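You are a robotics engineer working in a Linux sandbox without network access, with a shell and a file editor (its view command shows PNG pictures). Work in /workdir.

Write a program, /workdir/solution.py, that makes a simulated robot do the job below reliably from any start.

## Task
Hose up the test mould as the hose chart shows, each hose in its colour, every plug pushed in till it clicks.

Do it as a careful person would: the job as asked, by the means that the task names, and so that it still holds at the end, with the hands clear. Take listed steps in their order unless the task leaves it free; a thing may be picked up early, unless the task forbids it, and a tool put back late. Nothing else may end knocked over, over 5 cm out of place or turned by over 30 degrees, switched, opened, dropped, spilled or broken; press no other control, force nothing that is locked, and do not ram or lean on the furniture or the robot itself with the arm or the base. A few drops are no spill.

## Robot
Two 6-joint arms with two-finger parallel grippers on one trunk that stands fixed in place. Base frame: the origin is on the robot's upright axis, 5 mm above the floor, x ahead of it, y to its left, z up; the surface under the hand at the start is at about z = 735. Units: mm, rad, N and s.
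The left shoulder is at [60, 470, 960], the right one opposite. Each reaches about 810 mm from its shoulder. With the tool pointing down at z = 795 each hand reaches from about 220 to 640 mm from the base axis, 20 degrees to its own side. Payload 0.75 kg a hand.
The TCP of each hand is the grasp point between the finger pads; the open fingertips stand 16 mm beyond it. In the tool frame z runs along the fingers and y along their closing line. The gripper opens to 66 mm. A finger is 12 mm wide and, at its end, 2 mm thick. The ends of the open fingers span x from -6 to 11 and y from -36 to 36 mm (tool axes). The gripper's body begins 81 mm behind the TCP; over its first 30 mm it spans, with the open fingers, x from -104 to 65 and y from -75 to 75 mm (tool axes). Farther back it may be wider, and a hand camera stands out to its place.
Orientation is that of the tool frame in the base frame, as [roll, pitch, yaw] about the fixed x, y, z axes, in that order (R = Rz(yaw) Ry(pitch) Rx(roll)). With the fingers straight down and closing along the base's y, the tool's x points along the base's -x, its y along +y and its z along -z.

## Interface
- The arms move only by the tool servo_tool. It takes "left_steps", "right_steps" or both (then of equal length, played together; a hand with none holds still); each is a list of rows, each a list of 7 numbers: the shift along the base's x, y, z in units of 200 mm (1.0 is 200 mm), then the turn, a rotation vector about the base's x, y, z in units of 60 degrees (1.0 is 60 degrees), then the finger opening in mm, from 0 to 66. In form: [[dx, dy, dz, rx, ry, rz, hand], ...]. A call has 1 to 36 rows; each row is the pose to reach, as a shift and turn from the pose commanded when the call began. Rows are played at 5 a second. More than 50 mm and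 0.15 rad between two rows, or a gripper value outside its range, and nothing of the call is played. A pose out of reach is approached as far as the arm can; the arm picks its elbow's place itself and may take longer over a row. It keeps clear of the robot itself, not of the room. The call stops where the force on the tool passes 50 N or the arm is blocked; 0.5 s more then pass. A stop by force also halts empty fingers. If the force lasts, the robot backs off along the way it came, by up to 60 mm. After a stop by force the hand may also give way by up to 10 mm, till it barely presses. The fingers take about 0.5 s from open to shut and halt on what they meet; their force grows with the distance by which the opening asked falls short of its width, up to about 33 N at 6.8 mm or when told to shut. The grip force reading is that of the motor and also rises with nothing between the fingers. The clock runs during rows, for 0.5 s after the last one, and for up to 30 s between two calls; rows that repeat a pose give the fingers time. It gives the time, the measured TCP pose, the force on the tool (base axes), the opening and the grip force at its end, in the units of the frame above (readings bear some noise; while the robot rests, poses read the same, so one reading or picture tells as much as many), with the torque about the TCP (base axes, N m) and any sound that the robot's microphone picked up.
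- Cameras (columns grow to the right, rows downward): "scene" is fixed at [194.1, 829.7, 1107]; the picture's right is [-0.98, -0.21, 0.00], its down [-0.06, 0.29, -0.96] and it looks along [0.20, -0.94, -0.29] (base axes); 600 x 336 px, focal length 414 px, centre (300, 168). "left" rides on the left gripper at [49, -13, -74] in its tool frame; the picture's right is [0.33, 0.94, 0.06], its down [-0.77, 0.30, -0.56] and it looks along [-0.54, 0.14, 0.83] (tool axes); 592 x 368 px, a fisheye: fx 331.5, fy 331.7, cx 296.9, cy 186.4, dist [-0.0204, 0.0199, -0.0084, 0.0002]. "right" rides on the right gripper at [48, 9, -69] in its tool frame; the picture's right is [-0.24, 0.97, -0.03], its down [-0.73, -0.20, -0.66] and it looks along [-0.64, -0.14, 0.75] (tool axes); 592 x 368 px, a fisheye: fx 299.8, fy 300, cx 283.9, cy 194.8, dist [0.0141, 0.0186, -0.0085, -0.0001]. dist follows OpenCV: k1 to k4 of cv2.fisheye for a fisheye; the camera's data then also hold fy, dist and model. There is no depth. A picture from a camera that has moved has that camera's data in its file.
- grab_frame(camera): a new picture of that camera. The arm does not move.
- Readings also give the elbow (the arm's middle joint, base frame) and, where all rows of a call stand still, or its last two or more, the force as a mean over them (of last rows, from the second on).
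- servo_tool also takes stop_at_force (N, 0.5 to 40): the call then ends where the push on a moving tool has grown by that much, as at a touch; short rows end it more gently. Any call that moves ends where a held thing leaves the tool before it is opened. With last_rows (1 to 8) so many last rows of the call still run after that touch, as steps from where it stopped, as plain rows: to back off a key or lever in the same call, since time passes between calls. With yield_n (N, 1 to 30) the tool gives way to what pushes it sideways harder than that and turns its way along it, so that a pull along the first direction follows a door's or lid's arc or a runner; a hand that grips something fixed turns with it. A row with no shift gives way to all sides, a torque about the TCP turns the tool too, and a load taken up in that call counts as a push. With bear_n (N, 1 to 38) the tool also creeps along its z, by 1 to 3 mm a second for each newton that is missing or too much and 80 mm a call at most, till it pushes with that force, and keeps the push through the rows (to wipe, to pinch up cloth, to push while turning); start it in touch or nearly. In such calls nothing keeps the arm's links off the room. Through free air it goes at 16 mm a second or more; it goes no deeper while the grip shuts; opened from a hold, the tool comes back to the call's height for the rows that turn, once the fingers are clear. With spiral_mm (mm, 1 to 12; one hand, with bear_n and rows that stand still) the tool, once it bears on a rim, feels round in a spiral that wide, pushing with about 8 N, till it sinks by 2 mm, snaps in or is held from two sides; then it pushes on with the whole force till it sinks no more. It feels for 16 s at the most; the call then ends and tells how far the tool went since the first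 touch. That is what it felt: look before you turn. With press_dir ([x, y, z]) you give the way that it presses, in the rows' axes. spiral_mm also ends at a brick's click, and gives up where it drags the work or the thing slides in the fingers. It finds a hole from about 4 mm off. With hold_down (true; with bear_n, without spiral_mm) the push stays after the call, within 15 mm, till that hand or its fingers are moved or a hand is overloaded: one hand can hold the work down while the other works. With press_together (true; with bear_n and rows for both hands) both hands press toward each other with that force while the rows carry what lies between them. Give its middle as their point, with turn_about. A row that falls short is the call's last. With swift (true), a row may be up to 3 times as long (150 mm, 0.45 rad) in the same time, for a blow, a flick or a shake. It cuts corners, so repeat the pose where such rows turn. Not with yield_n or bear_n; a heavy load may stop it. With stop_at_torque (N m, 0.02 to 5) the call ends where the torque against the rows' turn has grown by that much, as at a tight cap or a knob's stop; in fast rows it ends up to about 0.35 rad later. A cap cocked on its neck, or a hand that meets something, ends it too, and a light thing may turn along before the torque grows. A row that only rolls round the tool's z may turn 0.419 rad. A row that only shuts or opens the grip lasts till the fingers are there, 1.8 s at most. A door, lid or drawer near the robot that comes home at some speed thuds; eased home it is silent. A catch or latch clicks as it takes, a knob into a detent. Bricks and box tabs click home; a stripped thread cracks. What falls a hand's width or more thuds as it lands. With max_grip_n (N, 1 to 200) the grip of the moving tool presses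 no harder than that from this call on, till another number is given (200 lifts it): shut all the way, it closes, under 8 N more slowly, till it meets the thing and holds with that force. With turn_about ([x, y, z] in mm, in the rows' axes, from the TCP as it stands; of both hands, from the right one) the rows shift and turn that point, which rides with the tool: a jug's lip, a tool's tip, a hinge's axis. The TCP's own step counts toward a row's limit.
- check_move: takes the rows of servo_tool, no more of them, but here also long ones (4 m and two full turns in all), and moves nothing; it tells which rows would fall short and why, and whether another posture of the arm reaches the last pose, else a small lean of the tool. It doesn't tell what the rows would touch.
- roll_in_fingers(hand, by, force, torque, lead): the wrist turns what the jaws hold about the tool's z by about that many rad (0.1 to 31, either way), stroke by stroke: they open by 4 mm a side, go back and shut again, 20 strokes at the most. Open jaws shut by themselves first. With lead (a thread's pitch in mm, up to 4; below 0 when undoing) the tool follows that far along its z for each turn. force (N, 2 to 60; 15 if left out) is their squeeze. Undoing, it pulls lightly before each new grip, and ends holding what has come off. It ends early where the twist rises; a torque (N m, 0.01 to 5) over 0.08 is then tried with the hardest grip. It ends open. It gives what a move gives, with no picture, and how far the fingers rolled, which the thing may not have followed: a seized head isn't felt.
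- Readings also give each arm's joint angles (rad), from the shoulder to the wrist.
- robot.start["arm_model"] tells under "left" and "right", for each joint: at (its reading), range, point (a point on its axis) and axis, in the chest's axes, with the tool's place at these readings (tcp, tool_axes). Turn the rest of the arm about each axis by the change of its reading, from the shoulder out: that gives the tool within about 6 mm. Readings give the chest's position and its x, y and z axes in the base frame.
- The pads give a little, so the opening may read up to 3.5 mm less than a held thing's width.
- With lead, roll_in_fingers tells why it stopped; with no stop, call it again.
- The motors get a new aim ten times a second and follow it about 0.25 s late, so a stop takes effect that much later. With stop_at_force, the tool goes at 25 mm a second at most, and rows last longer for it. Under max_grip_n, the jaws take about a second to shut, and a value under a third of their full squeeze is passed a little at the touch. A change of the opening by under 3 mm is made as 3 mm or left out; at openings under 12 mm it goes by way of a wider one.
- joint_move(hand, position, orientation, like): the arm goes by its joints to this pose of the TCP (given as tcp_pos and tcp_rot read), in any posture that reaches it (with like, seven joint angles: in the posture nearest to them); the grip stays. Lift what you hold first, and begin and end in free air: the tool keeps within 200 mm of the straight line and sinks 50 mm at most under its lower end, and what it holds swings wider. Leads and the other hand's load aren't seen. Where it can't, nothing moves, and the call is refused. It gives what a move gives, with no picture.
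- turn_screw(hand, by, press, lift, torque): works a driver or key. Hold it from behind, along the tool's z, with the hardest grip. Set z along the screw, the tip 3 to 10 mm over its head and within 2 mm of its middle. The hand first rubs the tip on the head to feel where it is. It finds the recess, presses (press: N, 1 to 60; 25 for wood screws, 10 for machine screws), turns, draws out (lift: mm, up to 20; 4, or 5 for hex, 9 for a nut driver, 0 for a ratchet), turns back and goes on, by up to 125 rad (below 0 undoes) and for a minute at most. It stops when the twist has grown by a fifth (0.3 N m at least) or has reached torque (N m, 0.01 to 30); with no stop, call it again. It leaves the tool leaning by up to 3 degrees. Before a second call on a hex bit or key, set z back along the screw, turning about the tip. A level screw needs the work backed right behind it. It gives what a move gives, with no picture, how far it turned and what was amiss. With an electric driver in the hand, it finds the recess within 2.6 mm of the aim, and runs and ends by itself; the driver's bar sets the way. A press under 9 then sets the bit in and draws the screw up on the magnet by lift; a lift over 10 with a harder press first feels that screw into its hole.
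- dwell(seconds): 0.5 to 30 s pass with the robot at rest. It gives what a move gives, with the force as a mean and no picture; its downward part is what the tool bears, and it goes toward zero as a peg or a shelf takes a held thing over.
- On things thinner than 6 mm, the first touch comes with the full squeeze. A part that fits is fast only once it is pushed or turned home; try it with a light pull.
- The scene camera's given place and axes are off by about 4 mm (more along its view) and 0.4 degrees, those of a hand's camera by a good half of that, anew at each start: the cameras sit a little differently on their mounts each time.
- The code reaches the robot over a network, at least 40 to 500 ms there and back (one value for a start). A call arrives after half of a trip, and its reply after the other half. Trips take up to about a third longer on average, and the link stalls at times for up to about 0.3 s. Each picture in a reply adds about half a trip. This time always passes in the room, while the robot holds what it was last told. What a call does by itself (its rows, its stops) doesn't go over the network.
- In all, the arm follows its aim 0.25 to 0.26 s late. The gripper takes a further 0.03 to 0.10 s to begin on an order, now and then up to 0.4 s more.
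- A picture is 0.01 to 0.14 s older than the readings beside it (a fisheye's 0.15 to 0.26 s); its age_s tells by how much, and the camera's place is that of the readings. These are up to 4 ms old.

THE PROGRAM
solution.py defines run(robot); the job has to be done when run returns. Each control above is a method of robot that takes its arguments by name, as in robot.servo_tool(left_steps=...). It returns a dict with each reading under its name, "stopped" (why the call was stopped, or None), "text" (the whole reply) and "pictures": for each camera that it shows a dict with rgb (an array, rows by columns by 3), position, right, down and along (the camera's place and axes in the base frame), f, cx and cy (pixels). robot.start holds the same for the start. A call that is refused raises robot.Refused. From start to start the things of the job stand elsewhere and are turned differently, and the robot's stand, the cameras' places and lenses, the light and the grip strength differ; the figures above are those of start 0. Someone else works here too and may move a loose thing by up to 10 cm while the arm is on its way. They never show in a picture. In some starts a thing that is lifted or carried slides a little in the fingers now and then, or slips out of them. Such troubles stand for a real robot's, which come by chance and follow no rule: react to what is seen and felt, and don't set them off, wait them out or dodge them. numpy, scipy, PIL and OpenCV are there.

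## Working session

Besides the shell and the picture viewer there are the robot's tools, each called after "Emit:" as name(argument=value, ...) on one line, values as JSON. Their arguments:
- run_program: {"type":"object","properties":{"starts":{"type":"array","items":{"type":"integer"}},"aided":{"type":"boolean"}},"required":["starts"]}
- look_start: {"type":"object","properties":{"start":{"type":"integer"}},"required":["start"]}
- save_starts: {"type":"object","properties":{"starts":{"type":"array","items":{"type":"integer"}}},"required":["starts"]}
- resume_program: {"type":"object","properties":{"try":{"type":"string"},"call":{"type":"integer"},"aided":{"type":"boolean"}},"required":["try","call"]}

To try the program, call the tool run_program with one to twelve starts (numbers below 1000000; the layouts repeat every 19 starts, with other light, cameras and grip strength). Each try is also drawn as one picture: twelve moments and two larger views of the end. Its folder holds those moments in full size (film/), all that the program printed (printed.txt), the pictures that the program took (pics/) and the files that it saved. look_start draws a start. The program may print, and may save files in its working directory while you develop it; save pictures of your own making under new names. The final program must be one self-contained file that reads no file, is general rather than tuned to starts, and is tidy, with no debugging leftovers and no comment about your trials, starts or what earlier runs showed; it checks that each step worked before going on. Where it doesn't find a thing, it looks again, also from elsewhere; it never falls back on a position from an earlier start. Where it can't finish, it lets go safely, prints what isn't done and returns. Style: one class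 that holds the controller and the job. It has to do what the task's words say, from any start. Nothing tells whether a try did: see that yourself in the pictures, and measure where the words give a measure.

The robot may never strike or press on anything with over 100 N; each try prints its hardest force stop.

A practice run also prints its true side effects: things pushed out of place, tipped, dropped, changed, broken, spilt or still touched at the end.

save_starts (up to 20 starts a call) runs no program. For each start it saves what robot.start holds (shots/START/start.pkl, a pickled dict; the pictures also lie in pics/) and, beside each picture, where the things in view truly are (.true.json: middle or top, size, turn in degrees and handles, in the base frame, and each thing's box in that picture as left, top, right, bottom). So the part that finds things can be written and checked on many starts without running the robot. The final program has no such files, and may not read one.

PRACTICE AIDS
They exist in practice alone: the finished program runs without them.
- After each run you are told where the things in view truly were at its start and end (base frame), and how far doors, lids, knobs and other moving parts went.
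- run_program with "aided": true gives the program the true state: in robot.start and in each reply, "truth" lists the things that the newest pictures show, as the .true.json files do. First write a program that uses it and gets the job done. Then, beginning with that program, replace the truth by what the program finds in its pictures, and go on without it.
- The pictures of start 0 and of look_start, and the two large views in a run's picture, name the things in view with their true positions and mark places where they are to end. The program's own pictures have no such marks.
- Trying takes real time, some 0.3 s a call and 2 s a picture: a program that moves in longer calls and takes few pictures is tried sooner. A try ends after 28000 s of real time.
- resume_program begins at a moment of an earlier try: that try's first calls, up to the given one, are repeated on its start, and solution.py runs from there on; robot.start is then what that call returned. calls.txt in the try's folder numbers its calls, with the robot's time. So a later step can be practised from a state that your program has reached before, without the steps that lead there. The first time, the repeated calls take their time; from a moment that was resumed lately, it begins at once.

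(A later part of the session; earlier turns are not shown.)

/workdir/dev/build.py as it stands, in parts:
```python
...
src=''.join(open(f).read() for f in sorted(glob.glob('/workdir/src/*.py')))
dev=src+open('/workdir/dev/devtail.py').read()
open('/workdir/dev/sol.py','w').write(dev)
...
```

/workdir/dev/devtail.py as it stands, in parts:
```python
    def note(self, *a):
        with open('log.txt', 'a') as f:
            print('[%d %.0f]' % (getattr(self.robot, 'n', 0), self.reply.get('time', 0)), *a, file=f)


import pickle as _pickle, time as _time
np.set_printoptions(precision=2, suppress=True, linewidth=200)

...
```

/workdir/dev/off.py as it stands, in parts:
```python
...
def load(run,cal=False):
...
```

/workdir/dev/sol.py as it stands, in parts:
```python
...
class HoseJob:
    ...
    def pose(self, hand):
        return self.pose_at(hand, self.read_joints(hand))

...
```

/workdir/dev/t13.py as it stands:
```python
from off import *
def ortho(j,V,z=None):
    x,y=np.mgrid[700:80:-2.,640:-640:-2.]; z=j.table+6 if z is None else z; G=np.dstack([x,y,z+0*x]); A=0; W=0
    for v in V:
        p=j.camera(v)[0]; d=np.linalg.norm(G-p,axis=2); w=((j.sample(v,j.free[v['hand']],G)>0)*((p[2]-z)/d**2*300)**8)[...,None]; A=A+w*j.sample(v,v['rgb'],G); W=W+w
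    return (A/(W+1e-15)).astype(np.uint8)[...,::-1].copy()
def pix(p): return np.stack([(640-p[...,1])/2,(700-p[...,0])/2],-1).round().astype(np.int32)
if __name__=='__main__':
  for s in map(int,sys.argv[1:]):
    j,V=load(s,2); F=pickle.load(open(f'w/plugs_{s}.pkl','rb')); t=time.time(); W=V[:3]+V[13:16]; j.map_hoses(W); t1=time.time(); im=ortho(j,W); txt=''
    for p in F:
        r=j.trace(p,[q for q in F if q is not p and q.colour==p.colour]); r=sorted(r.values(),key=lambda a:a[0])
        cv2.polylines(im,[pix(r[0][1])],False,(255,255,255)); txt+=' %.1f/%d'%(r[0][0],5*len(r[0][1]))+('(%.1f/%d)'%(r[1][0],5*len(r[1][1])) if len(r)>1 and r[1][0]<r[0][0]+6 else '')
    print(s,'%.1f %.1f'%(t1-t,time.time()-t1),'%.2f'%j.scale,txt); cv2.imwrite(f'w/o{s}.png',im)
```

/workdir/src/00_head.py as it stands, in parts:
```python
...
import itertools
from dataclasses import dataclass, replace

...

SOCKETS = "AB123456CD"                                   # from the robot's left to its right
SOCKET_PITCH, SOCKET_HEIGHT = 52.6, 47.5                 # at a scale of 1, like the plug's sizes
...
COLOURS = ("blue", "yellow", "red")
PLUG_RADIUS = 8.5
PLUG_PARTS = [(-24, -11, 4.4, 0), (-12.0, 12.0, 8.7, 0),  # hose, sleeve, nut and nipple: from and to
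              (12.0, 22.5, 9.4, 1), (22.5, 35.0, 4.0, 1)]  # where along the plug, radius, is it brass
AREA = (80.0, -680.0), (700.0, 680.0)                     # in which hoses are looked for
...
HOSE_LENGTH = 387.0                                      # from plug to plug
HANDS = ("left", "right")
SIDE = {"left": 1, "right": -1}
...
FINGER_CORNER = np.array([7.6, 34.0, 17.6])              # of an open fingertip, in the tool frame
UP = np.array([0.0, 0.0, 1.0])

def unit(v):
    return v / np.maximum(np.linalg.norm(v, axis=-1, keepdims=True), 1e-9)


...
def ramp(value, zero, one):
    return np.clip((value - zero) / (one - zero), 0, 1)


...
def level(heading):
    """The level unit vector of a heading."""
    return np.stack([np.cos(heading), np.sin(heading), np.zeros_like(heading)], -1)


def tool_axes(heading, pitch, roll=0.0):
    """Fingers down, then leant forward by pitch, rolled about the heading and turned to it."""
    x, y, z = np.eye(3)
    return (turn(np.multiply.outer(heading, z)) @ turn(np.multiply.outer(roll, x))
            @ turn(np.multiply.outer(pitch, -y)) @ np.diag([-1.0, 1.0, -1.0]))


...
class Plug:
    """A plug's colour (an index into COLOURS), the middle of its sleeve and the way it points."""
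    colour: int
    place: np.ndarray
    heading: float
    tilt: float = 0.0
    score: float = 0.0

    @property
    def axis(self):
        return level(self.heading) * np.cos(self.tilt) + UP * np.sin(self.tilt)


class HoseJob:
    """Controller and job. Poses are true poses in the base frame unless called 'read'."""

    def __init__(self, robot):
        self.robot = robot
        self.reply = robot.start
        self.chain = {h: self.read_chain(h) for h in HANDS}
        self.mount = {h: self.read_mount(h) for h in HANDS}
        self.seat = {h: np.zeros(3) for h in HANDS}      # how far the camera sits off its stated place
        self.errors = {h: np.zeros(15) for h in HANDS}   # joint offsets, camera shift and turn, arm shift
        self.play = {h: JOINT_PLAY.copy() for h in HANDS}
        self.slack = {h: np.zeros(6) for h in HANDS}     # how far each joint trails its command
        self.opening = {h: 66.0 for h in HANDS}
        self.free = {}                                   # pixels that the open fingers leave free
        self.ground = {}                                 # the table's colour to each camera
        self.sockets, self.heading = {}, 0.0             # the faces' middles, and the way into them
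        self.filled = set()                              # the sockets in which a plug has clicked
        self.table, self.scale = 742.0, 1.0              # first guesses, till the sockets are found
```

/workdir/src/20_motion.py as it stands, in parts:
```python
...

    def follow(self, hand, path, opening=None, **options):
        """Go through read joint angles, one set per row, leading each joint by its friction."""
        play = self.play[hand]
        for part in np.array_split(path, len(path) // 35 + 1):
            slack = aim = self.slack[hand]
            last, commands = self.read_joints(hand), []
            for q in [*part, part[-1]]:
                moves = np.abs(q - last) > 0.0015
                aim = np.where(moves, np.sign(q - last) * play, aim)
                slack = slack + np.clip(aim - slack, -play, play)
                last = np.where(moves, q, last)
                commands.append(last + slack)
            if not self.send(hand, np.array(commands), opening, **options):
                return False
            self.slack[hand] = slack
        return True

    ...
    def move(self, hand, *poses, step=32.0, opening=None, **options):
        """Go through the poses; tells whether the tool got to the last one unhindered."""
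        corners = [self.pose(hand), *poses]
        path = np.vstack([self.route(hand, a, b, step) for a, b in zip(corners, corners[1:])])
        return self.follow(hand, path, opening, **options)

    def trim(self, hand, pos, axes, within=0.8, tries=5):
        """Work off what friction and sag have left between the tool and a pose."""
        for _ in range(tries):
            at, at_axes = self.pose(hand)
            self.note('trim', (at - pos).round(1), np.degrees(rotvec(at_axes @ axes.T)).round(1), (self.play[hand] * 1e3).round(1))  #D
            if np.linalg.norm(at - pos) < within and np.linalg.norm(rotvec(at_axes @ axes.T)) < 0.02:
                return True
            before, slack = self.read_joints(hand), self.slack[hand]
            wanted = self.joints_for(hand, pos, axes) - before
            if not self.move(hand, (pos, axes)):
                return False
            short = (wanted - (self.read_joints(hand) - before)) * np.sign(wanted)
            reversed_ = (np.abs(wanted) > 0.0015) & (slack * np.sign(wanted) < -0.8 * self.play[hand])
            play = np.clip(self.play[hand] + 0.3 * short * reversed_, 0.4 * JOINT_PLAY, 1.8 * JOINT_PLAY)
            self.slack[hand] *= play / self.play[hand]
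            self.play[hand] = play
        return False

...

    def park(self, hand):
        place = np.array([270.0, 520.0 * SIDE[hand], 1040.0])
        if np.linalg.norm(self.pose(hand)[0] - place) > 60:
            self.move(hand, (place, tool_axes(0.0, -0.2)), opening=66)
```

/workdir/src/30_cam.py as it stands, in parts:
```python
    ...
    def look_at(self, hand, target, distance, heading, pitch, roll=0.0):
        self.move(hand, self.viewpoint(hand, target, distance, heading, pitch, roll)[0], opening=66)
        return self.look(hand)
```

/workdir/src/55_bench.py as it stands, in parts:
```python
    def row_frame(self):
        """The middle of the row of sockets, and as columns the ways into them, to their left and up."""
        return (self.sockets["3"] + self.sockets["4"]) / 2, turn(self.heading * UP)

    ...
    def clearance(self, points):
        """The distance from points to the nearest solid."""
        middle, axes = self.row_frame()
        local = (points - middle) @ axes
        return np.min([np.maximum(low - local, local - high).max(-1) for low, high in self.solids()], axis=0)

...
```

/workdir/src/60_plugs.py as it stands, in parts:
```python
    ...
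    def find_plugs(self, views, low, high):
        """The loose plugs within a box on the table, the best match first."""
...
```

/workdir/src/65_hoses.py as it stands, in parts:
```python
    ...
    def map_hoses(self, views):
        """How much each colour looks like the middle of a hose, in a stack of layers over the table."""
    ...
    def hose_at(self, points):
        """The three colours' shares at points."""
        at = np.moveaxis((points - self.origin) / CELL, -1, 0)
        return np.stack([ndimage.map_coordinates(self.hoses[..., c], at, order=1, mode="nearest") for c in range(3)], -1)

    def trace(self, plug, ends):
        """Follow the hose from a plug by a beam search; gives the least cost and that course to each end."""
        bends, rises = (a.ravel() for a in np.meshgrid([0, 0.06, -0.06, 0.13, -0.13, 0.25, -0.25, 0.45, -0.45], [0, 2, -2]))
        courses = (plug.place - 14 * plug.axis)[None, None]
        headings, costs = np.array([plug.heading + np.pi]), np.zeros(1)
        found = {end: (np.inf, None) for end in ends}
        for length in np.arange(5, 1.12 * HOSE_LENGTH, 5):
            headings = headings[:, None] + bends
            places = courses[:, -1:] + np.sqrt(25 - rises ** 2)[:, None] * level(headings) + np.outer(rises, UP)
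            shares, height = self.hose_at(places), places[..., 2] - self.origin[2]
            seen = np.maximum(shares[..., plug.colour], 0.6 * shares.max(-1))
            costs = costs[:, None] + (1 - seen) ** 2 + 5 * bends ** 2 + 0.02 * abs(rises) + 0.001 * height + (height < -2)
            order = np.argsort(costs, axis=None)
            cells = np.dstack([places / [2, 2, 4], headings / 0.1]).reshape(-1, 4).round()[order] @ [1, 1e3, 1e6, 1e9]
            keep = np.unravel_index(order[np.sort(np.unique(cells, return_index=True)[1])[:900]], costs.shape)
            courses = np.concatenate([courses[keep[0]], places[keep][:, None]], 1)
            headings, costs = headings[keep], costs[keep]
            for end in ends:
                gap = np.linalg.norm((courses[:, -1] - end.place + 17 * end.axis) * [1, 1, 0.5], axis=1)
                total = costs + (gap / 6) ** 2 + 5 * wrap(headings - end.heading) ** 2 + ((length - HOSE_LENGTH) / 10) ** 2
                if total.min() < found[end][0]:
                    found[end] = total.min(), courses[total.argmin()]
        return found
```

View /workdir/w/a.png

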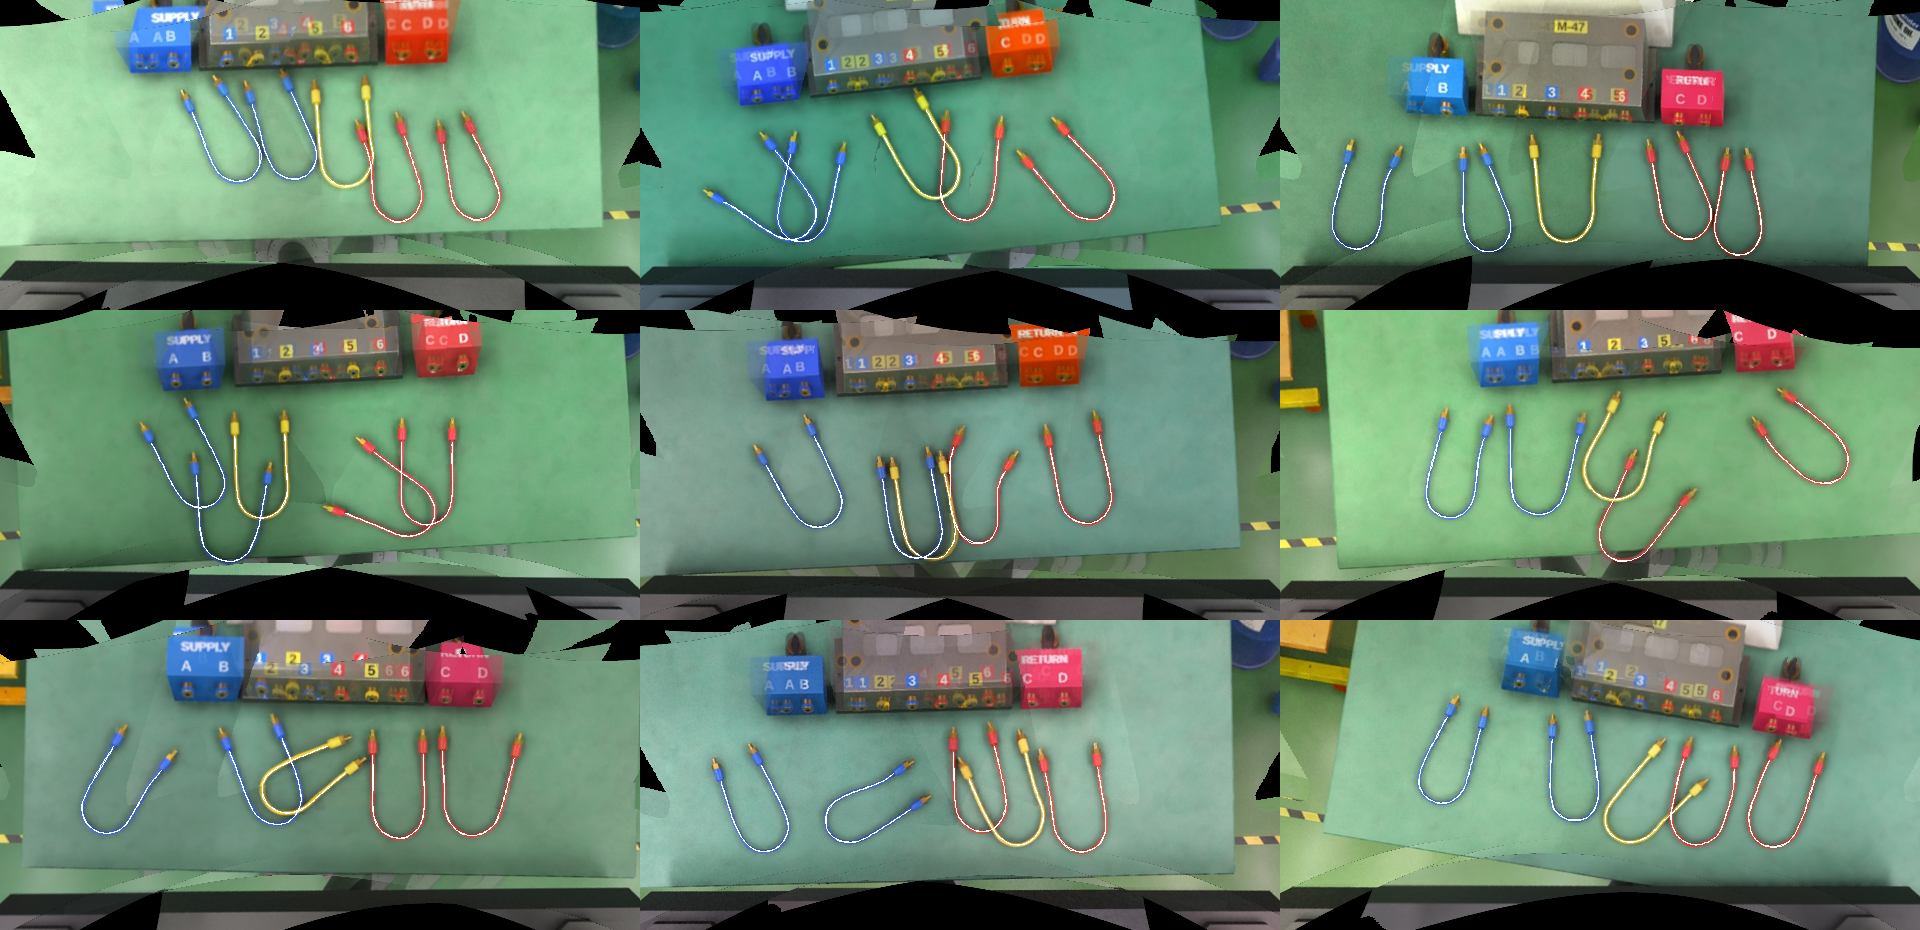

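```bash
cd /workdir
python3 - <<'EOF'
import sys; sys.path.insert(0,'dev'); from ed import sub
sub('src/20_motion.py',"def follow(self, hand, path, opening=None, **options):","def follow(self, hand, path, opening=None, rest=1, **options):")
sub('src/20_motion.py',"len(path) // 35 + 1","len(path) // 30 + 1")
sub('src/20_motion.py',"[*part, part[-1]]","[*part] + rest * [part[-1]]")
sub('src/20_motion.py',"if not self.move(hand, (pos, axes)):","if not self.move(hand, (pos, axes), rest=3):")
sub('src/20_motion.py',"0.3 * short * reversed_,","[0.25, 0.25, 0.25, 0, 0, 0] * short * reversed_,")
s=open('src/20_motion.py').read(); open('src/20_motion.py','w').write(s[:s.index("    def park")])
sub('src/30_cam.py',"roll)[0], opening=66)","roll)[0], opening=66, rest=5)")
sub('src/65_hoses.py',"places / [2, 2, 4], headings / 0.1","places / [3, 3, 6], headings / 0.12")
sub('src/65_hoses.py',"[:900]","[:700]")
sub('src/00_head.py',"    score: float = 0.0\n","    score: float = 0.0\n    socket: str = \"\"                                     # in which it sits, if any\n")
sub('src/00_head.py','SOCKETS = "','CHART = {"A1": "blue", "B3": "blue", "25": "yellow", "4C": "red", "6D": "red"}\nSOCKETS = "')
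sub('src/00_head.py','PLUG_RADIUS = 8.5\n','PLUG_RADIUS, NUT_END, NIPPLE_END = 8.5, 21.7, 33.7       # the ends as seen from the sleeve\'s middle\n')
sub('src/00_head.py','UP = np.array','''HOLD = np.array([5.0, 0.0, 8.5])                         # where a plug's axis passes between the pads
UP = np.array''')
EOF
cat >> src/65_hoses.py <<'EOF'
    def seated(self, socket):
        colour = next(COLOURS.index(name) for link, name in CHART.items() if socket in link)
        place = self.sockets[socket] - NUT_END * self.scale * level(self.heading)
        return Plug(colour, place, self.heading, score=1.0, socket=socket)

    def pair_up(self, plugs, count):
        """The likeliest hoses, as many as count at the most, that join plugs of one colour."""
        joins = {}
        for plug in plugs:
            for end, (cost, course) in self.trace(plug, [other for other in plugs if other is not plug]).items():
                hose = Hose((plug, end), course, cost + 4 * (2 - plug.score - end.score))
                rival = joins.get(frozenset(hose.ends))
                if hose.cost < (rival.cost if rival else WORST_HOSE):
                    joins[frozenset(hose.ends)] = hose

        def total(hoses):
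            shared = sum(np.sum(cKDTree(a.course[:, :2]).query(b.course[:, :2])[0] < 3) + 1e3 * len(set(a.ends) & set(b.ends))
                         for a, b in itertools.combinations(hoses, 2))
            return sum(hose.cost - WORST_HOSE for hose in hoses) + 0.2 * shared

        choices = sorted((c for n in range(count + 1) for c in itertools.combinations(joins.values(), n)), key=total)
        self.note('pairs', [round(total(c), 1) for c in choices[:3]], [(round(h.cost, 1), *[(e.socket, e.place.round(), round(np.degrees(e.heading)), round(e.score, 2)) for e in h.ends]) for h in choices[0]])  #D
        return list(choices[0])

    def find_hoses(self, views):
        self.map_hoses(views)
        loose = self.find_plugs(views, *AREA)
        hoses = []
        for colour, name in enumerate(COLOURS):
            count = list(CHART.values()).count(name)
            seated = [plug for plug in map(self.seated, self.filled) if plug.colour == colour]
            if len(seated) < 2 * count:
                hoses += self.pair_up((seated + [p for p in loose if p.colour == colour])[:2 * count + 2], count)
        return hoses

EOF
cat > src/70_plan.py <<'EOF'
    # ---------------------------------------------------------------- planning

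    def hand_clearance(self, pos, axes, opening):
        """The least distance between the solids and the gripper at a pose."""
        points = [[x, side * (opening / 2 + y), z] for side in (-1, 1) for z, back, front, thick in np.linspace(*FINGER_SHAPE, 9)
                  for x in (back, front) for y in (0, thick / 2, thick)]
        points += [[x, y, -81] for x in (-104, -20, 65) for y in (-75, 0, 75)]
        return self.clearance(pos[..., None, :] + np.array(points) @ np.swapaxes(axes, -1, -2)).min(-1)

    def strain(self, hand, pos, axes, opening):
        """Near zero for an easy pose, 10 or more for one that can't be taken."""
        room = self.room(hand, pos, axes)
        return 1.5 * ramp(room, 0.3, 0.05) + 20 * ramp(room, 0.05, -0.03) + 20 * ramp(self.hand_clearance(pos, axes, opening), 5, -1)

    def gaps(self, plug, radius):
        """How far from the axis the right and the left finger can come down, and how crowded the spot is."""
        offs = radius + np.arange(2.0, 16.0)
        across = np.multiply.outer(np.outer([-1, 1], offs), level(plug.heading + np.pi / 2))
        points = plug.place - 2 * UP + across[:, :, None] + np.outer([-9, -2, 5], plug.axis)
        taken = (self.hose_at(points).sum(-1).max(-1) > 0.55) & (offs > radius + 3)
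        edge = np.where(taken.any(1), offs[taken.argmax(1)], np.inf)
        return np.clip(edge - 5, radius + 1.5, radius + 7), ramp(edge - radius, 10, 4).sum()

    def insertion(self, hand, socket, tip, pitch):
        """The least strained pose that has the tip, given in the tool frame, at the socket's face."""
        rolls = np.radians(np.arange(-50, 51, 5))
        axes = tool_axes(np.full_like(rolls, self.heading), np.full_like(rolls, pitch), rolls)
        pos = self.sockets[socket] - axes @ tip
        strain = np.maximum(self.strain(hand, pos + 14 * level(self.heading), axes, 26),
                            self.strain(hand, pos - 30 * level(self.heading) + 30 * UP, axes, 26)) + 2.5 * rolls ** 2
        best = strain.argmin()
        return pos[best], axes[best], strain[best]

    def grasp_strain(self, hand, plug, pitch):
        axes = tool_axes(plug.heading, pitch)
        pos = plug.place - axes @ HOLD
        return self.strain(hand, pos + np.outer([0, 25, 50], self.way_out(axes)), np.array(3 * [axes]), 28).max()

    @staticmethod
    def way_out(axes):
        return unit(UP - axes[:, 2])

    def targets(self, hose, hoses):
        """The sockets for a hose's two ends: hoses keep their order from left to right, and so do ends."""
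        left = level(self.heading + np.pi / 2)
        links = [link for link, name in CHART.items() if name == COLOURS[hose.ends[0].colour]]
        for n, end in enumerate(hose.ends):
            if end.socket:
                link = next(link for link in links if end.socket in link)
                return link if link[n] == end.socket else link[::-1]
        links = [link for link in links if not self.filled & set(link)]
        rivals = [h for h in hoses if h.ends[0].colour == hose.ends[0].colour and not any(end.socket for end in h.ends)]
        rivals.sort(key=lambda h: -(h.ends[0].place + h.ends[1].place) @ left)
        if not links:
            return ""
        link = links[min(rivals.index(hose), len(links) - 1)]
        swept = np.cross(hose.course - hose.course[0], np.roll(hose.course, -1, 0) - hose.course[0])[:, 2].sum()
        return link if swept > 0 else link[::-1]

    def shade(self, socket, plug):
        """How much a hose from the socket would be in the way of picking a plug up, from 0 to 1."""
        ahead, left, _ = (plug.place - self.sockets[socket]) @ self.row_frame()[1]
        return ramp(abs(left), 55, 25) * np.interp(-ahead, [90, 150, 240], [1, 0.4, 0])

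    def plan(self, hoses):
        """The best way to put each loose plug in, the one to begin with first."""
        loose = [end for hose in hoses for end in hose.ends if not end.socket]
        tip = lambda pitch: HOLD + (NIPPLE_END * self.scale + 2) * np.array([-np.cos(pitch), 0, np.sin(pitch)])
        steps = []
        for hose in hoses:
            for plug, socket in zip(hose.ends, self.targets(hose, hoses)):
                if plug.socket or socket in self.filled:
                    continue
                strain, hand, pitch = min(
                    (self.grasp_strain(hand, plug, pitch) + self.insertion(hand, socket, tip(pitch), pitch)[2]
                     + 6 * (pitch - 0.3) ** 2, hand, pitch) for hand in HANDS for pitch in np.radians(np.arange(5, 46, 5)))
                shades = sum(self.shade(socket, other) for other in loose if other is not plug)
                shaded = max(self.shade(other, plug) for other in set(SOCKETS) - self.filled)
                crowd = self.gaps(plug, PLUG_RADIUS * self.scale)[1]
                rank = 2.5 * (strain > 10) + 3 * shades - shaded + crowd + self.failures[socket] - 0.7 * any(end.socket for end in hose.ends)
                steps.append(Step(hose, plug, socket, hand, pitch, strain, rank))
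        self.note('plan', [(s.socket, s.hand[0], round(np.degrees(s.pitch)), round(s.strain, 1), round(s.rank, 1)) for s in steps])  #D
        return sorted(steps, key=lambda step: step.rank)

EOF
python3 - <<'EOF'
import sys; sys.path.insert(0,'dev'); from ed import sub
sub('src/00_head.py','class HoseJob:','''Hose = namedtuple("Hose", "ends course cost")
Step = namedtuple("Step", "hose plug socket hand pitch strain rank")


class HoseJob:''')
sub('src/00_head.py',"from dataclasses","from collections import Counter, namedtuple\nfrom dataclasses")
sub('src/00_head.py','HANDS = (','''WORST_HOSE = 26.0                                        # the highest cost of a course that is believed
HANDS = (''')
sub('src/00_head.py','UP = np.array','''FINGER_SHAPE = (17, 10, 0, 2), (-63, 24, -25, 37)        # z, greatest and least x, thickness: tip and root
UP = np.array''')
sub('src/00_head.py',"        self.table, self.scale =","        self.failures = Counter()                        # by socket\n        self.table, self.scale =")
sub('dev/devtail.py',"np.set_printoptions(precision=2, suppress=True, linewidth=200)","np.set_printoptions(precision=2, suppress=True, linewidth=200, legacy='1.25')")
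EOF
cat > dev/t14.py <<'EOF'
from off import *
for s in map(int,sys.argv[1:]):
    j,V=load(s,2); t=time.time(); W=V[:3]+V[13:16]; out=[]; j.note=lambda *a:out.append(a); H=j.find_hoses(W); t1=time.time(); S=j.plan(H)
    print(s,'%.0f %.1f'%(t1-t,time.time()-t1),len(H),[round(o[1][1]-o[1][0]) for o in out[:3]],' '.join('%s%s%d:%.0f'%(a.socket,a.hand[0],round(np.degrees(a.pitch)),a.strain) for a in S))
EOF
bash dev/all.sh dev/t14.py
```

```text
0 9 0.9 5 [18, 22, 19] 5r15:0 Cr5:0 4r10:1 Bl15:0 1l10:0 Al5:1 6r10:0 3l20:0 2l20:1 Dr10:0
1 9 0.9 5 [15, 21, 18] Al15:0 1l15:0 3l35:5 Cr15:0 Dr10:0 Bl15:0 5r25:1 2l35:2 6r15:0 4r25:2
2 9 0.9 5 [20, 22, 20] 2l15:0 Bl15:0 Cr15:0 3l20:0 5r25:0 Dr5:0 6r15:0 4r20:0 1l5:0 Al5:0
3 10 0.9 5 [17, 21, 20] Al15:0 Cr15:0 4r25:0 5r35:6 Bl15:0 3l25:1 6r10:0 1l25:0 2l25:0 Dr10:0
4 9 0.9 5 [18, 22, 22] Bl15:0 6r15:0 Dr5:0 Al10:0 3l25:1 2l30:1 5r10:0 1l5:0 Cr15:0 4r20:0
5 10 0.9 5 [20, 22, 22] Bl20:0 3r30:1 5r15:0 Al15:0 Dr5:1 1l45:5 6r5:0 Cr10:0 4r15:0 2r25:0
6 10 1.0 5 [20, 21, 14] Bl15:0 5r15:0 6r10:0 Dr15:0 2l35:2 1l15:0 Cr15:0 4r20:0 3l25:2 Al10:0
7 9 0.9 5 [4, 21, 18] 2l15:0 Cr20:0 Dr15:0 Bl5:0 1l15:0 6r15:1 5l25:1 3l10:0 4l25:0 Al25:0
8 10 1.0 5 [18, 21, 19] 2l40:7 Cr10:0 Al15:0 5r5:2 1l20:0 Bl15:0 4r15:0 Dr10:0 3l10:1 6r15:20
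9 9 1.0 5 [18, 21, 20] 5r25:0 2l20:0 Cr10:0 3l25:0 Bl15:0 1l10:0 Al10:0 4r10:0 6r15:20 Dr10:0
10 9 0.9 5 [14, 21, 18] Cr15:0 Bl20:0 4r15:0 5r15:0 Al15:0 3r25:0 2r20:1 6r5:0 1l25:1 Dr5:0
11 9 0.9 5 [15, 21, 19] Dr10:0 Cr10:0 5r15:0 Bl15:0 2r25:1 Al15:0 6r15:0 1l25:1 4r10:0 3r20:0
12 9 0.9 5 [18, 22, 20] Bl15:0 4l25:1 1l5:0 Al5:1 Dr10:0 2l15:1 3l10:0 6r15:0 Cr20:0 5r20:0
13 9 0.7 4 [18, 22, 21] 3l30:1 2r25:1 Bl15:0 Cr5:1 5r15:0 Al15:0 1l25:0 4r5:1
14 9 0.9 5 [20, 22, 21] 5l20:0 2l15:0 Bl10:0 Cr15:0 Al5:0 6r15:0 4r20:0 3l15:0 Dr5:0 1l5:0
15 9 0.9 5 [21, 21, 2] Dr15:0 4r20:1 3l20:0 1l15:0 5l25:2 6r15:0 Cr15:0 Bl15:0 2l20:0 Al15:0
16 9 1.0 5 [20, 22, 21] Bl15:0 2r20:0 Al15:0 3r30:2 Dr5:0 4r15:0 6r15:0 5r15:0 Cr15:0 1l20:0
17 9 0.9 5 [18, 21, 18] Bl15:0 2l20:0 Cr15:0 6r15:0 3l25:0 1l10:0 5r20:0 Al15:0 4r15:0 Dr10:0
18 9 0.9 5 [18, 20, 15] Al10:0 6r20:0 1l15:0 3l15:0 2l15:0 Dr15:0 4l25:0 Cr15:0 Bl15:0 5l25:1
```

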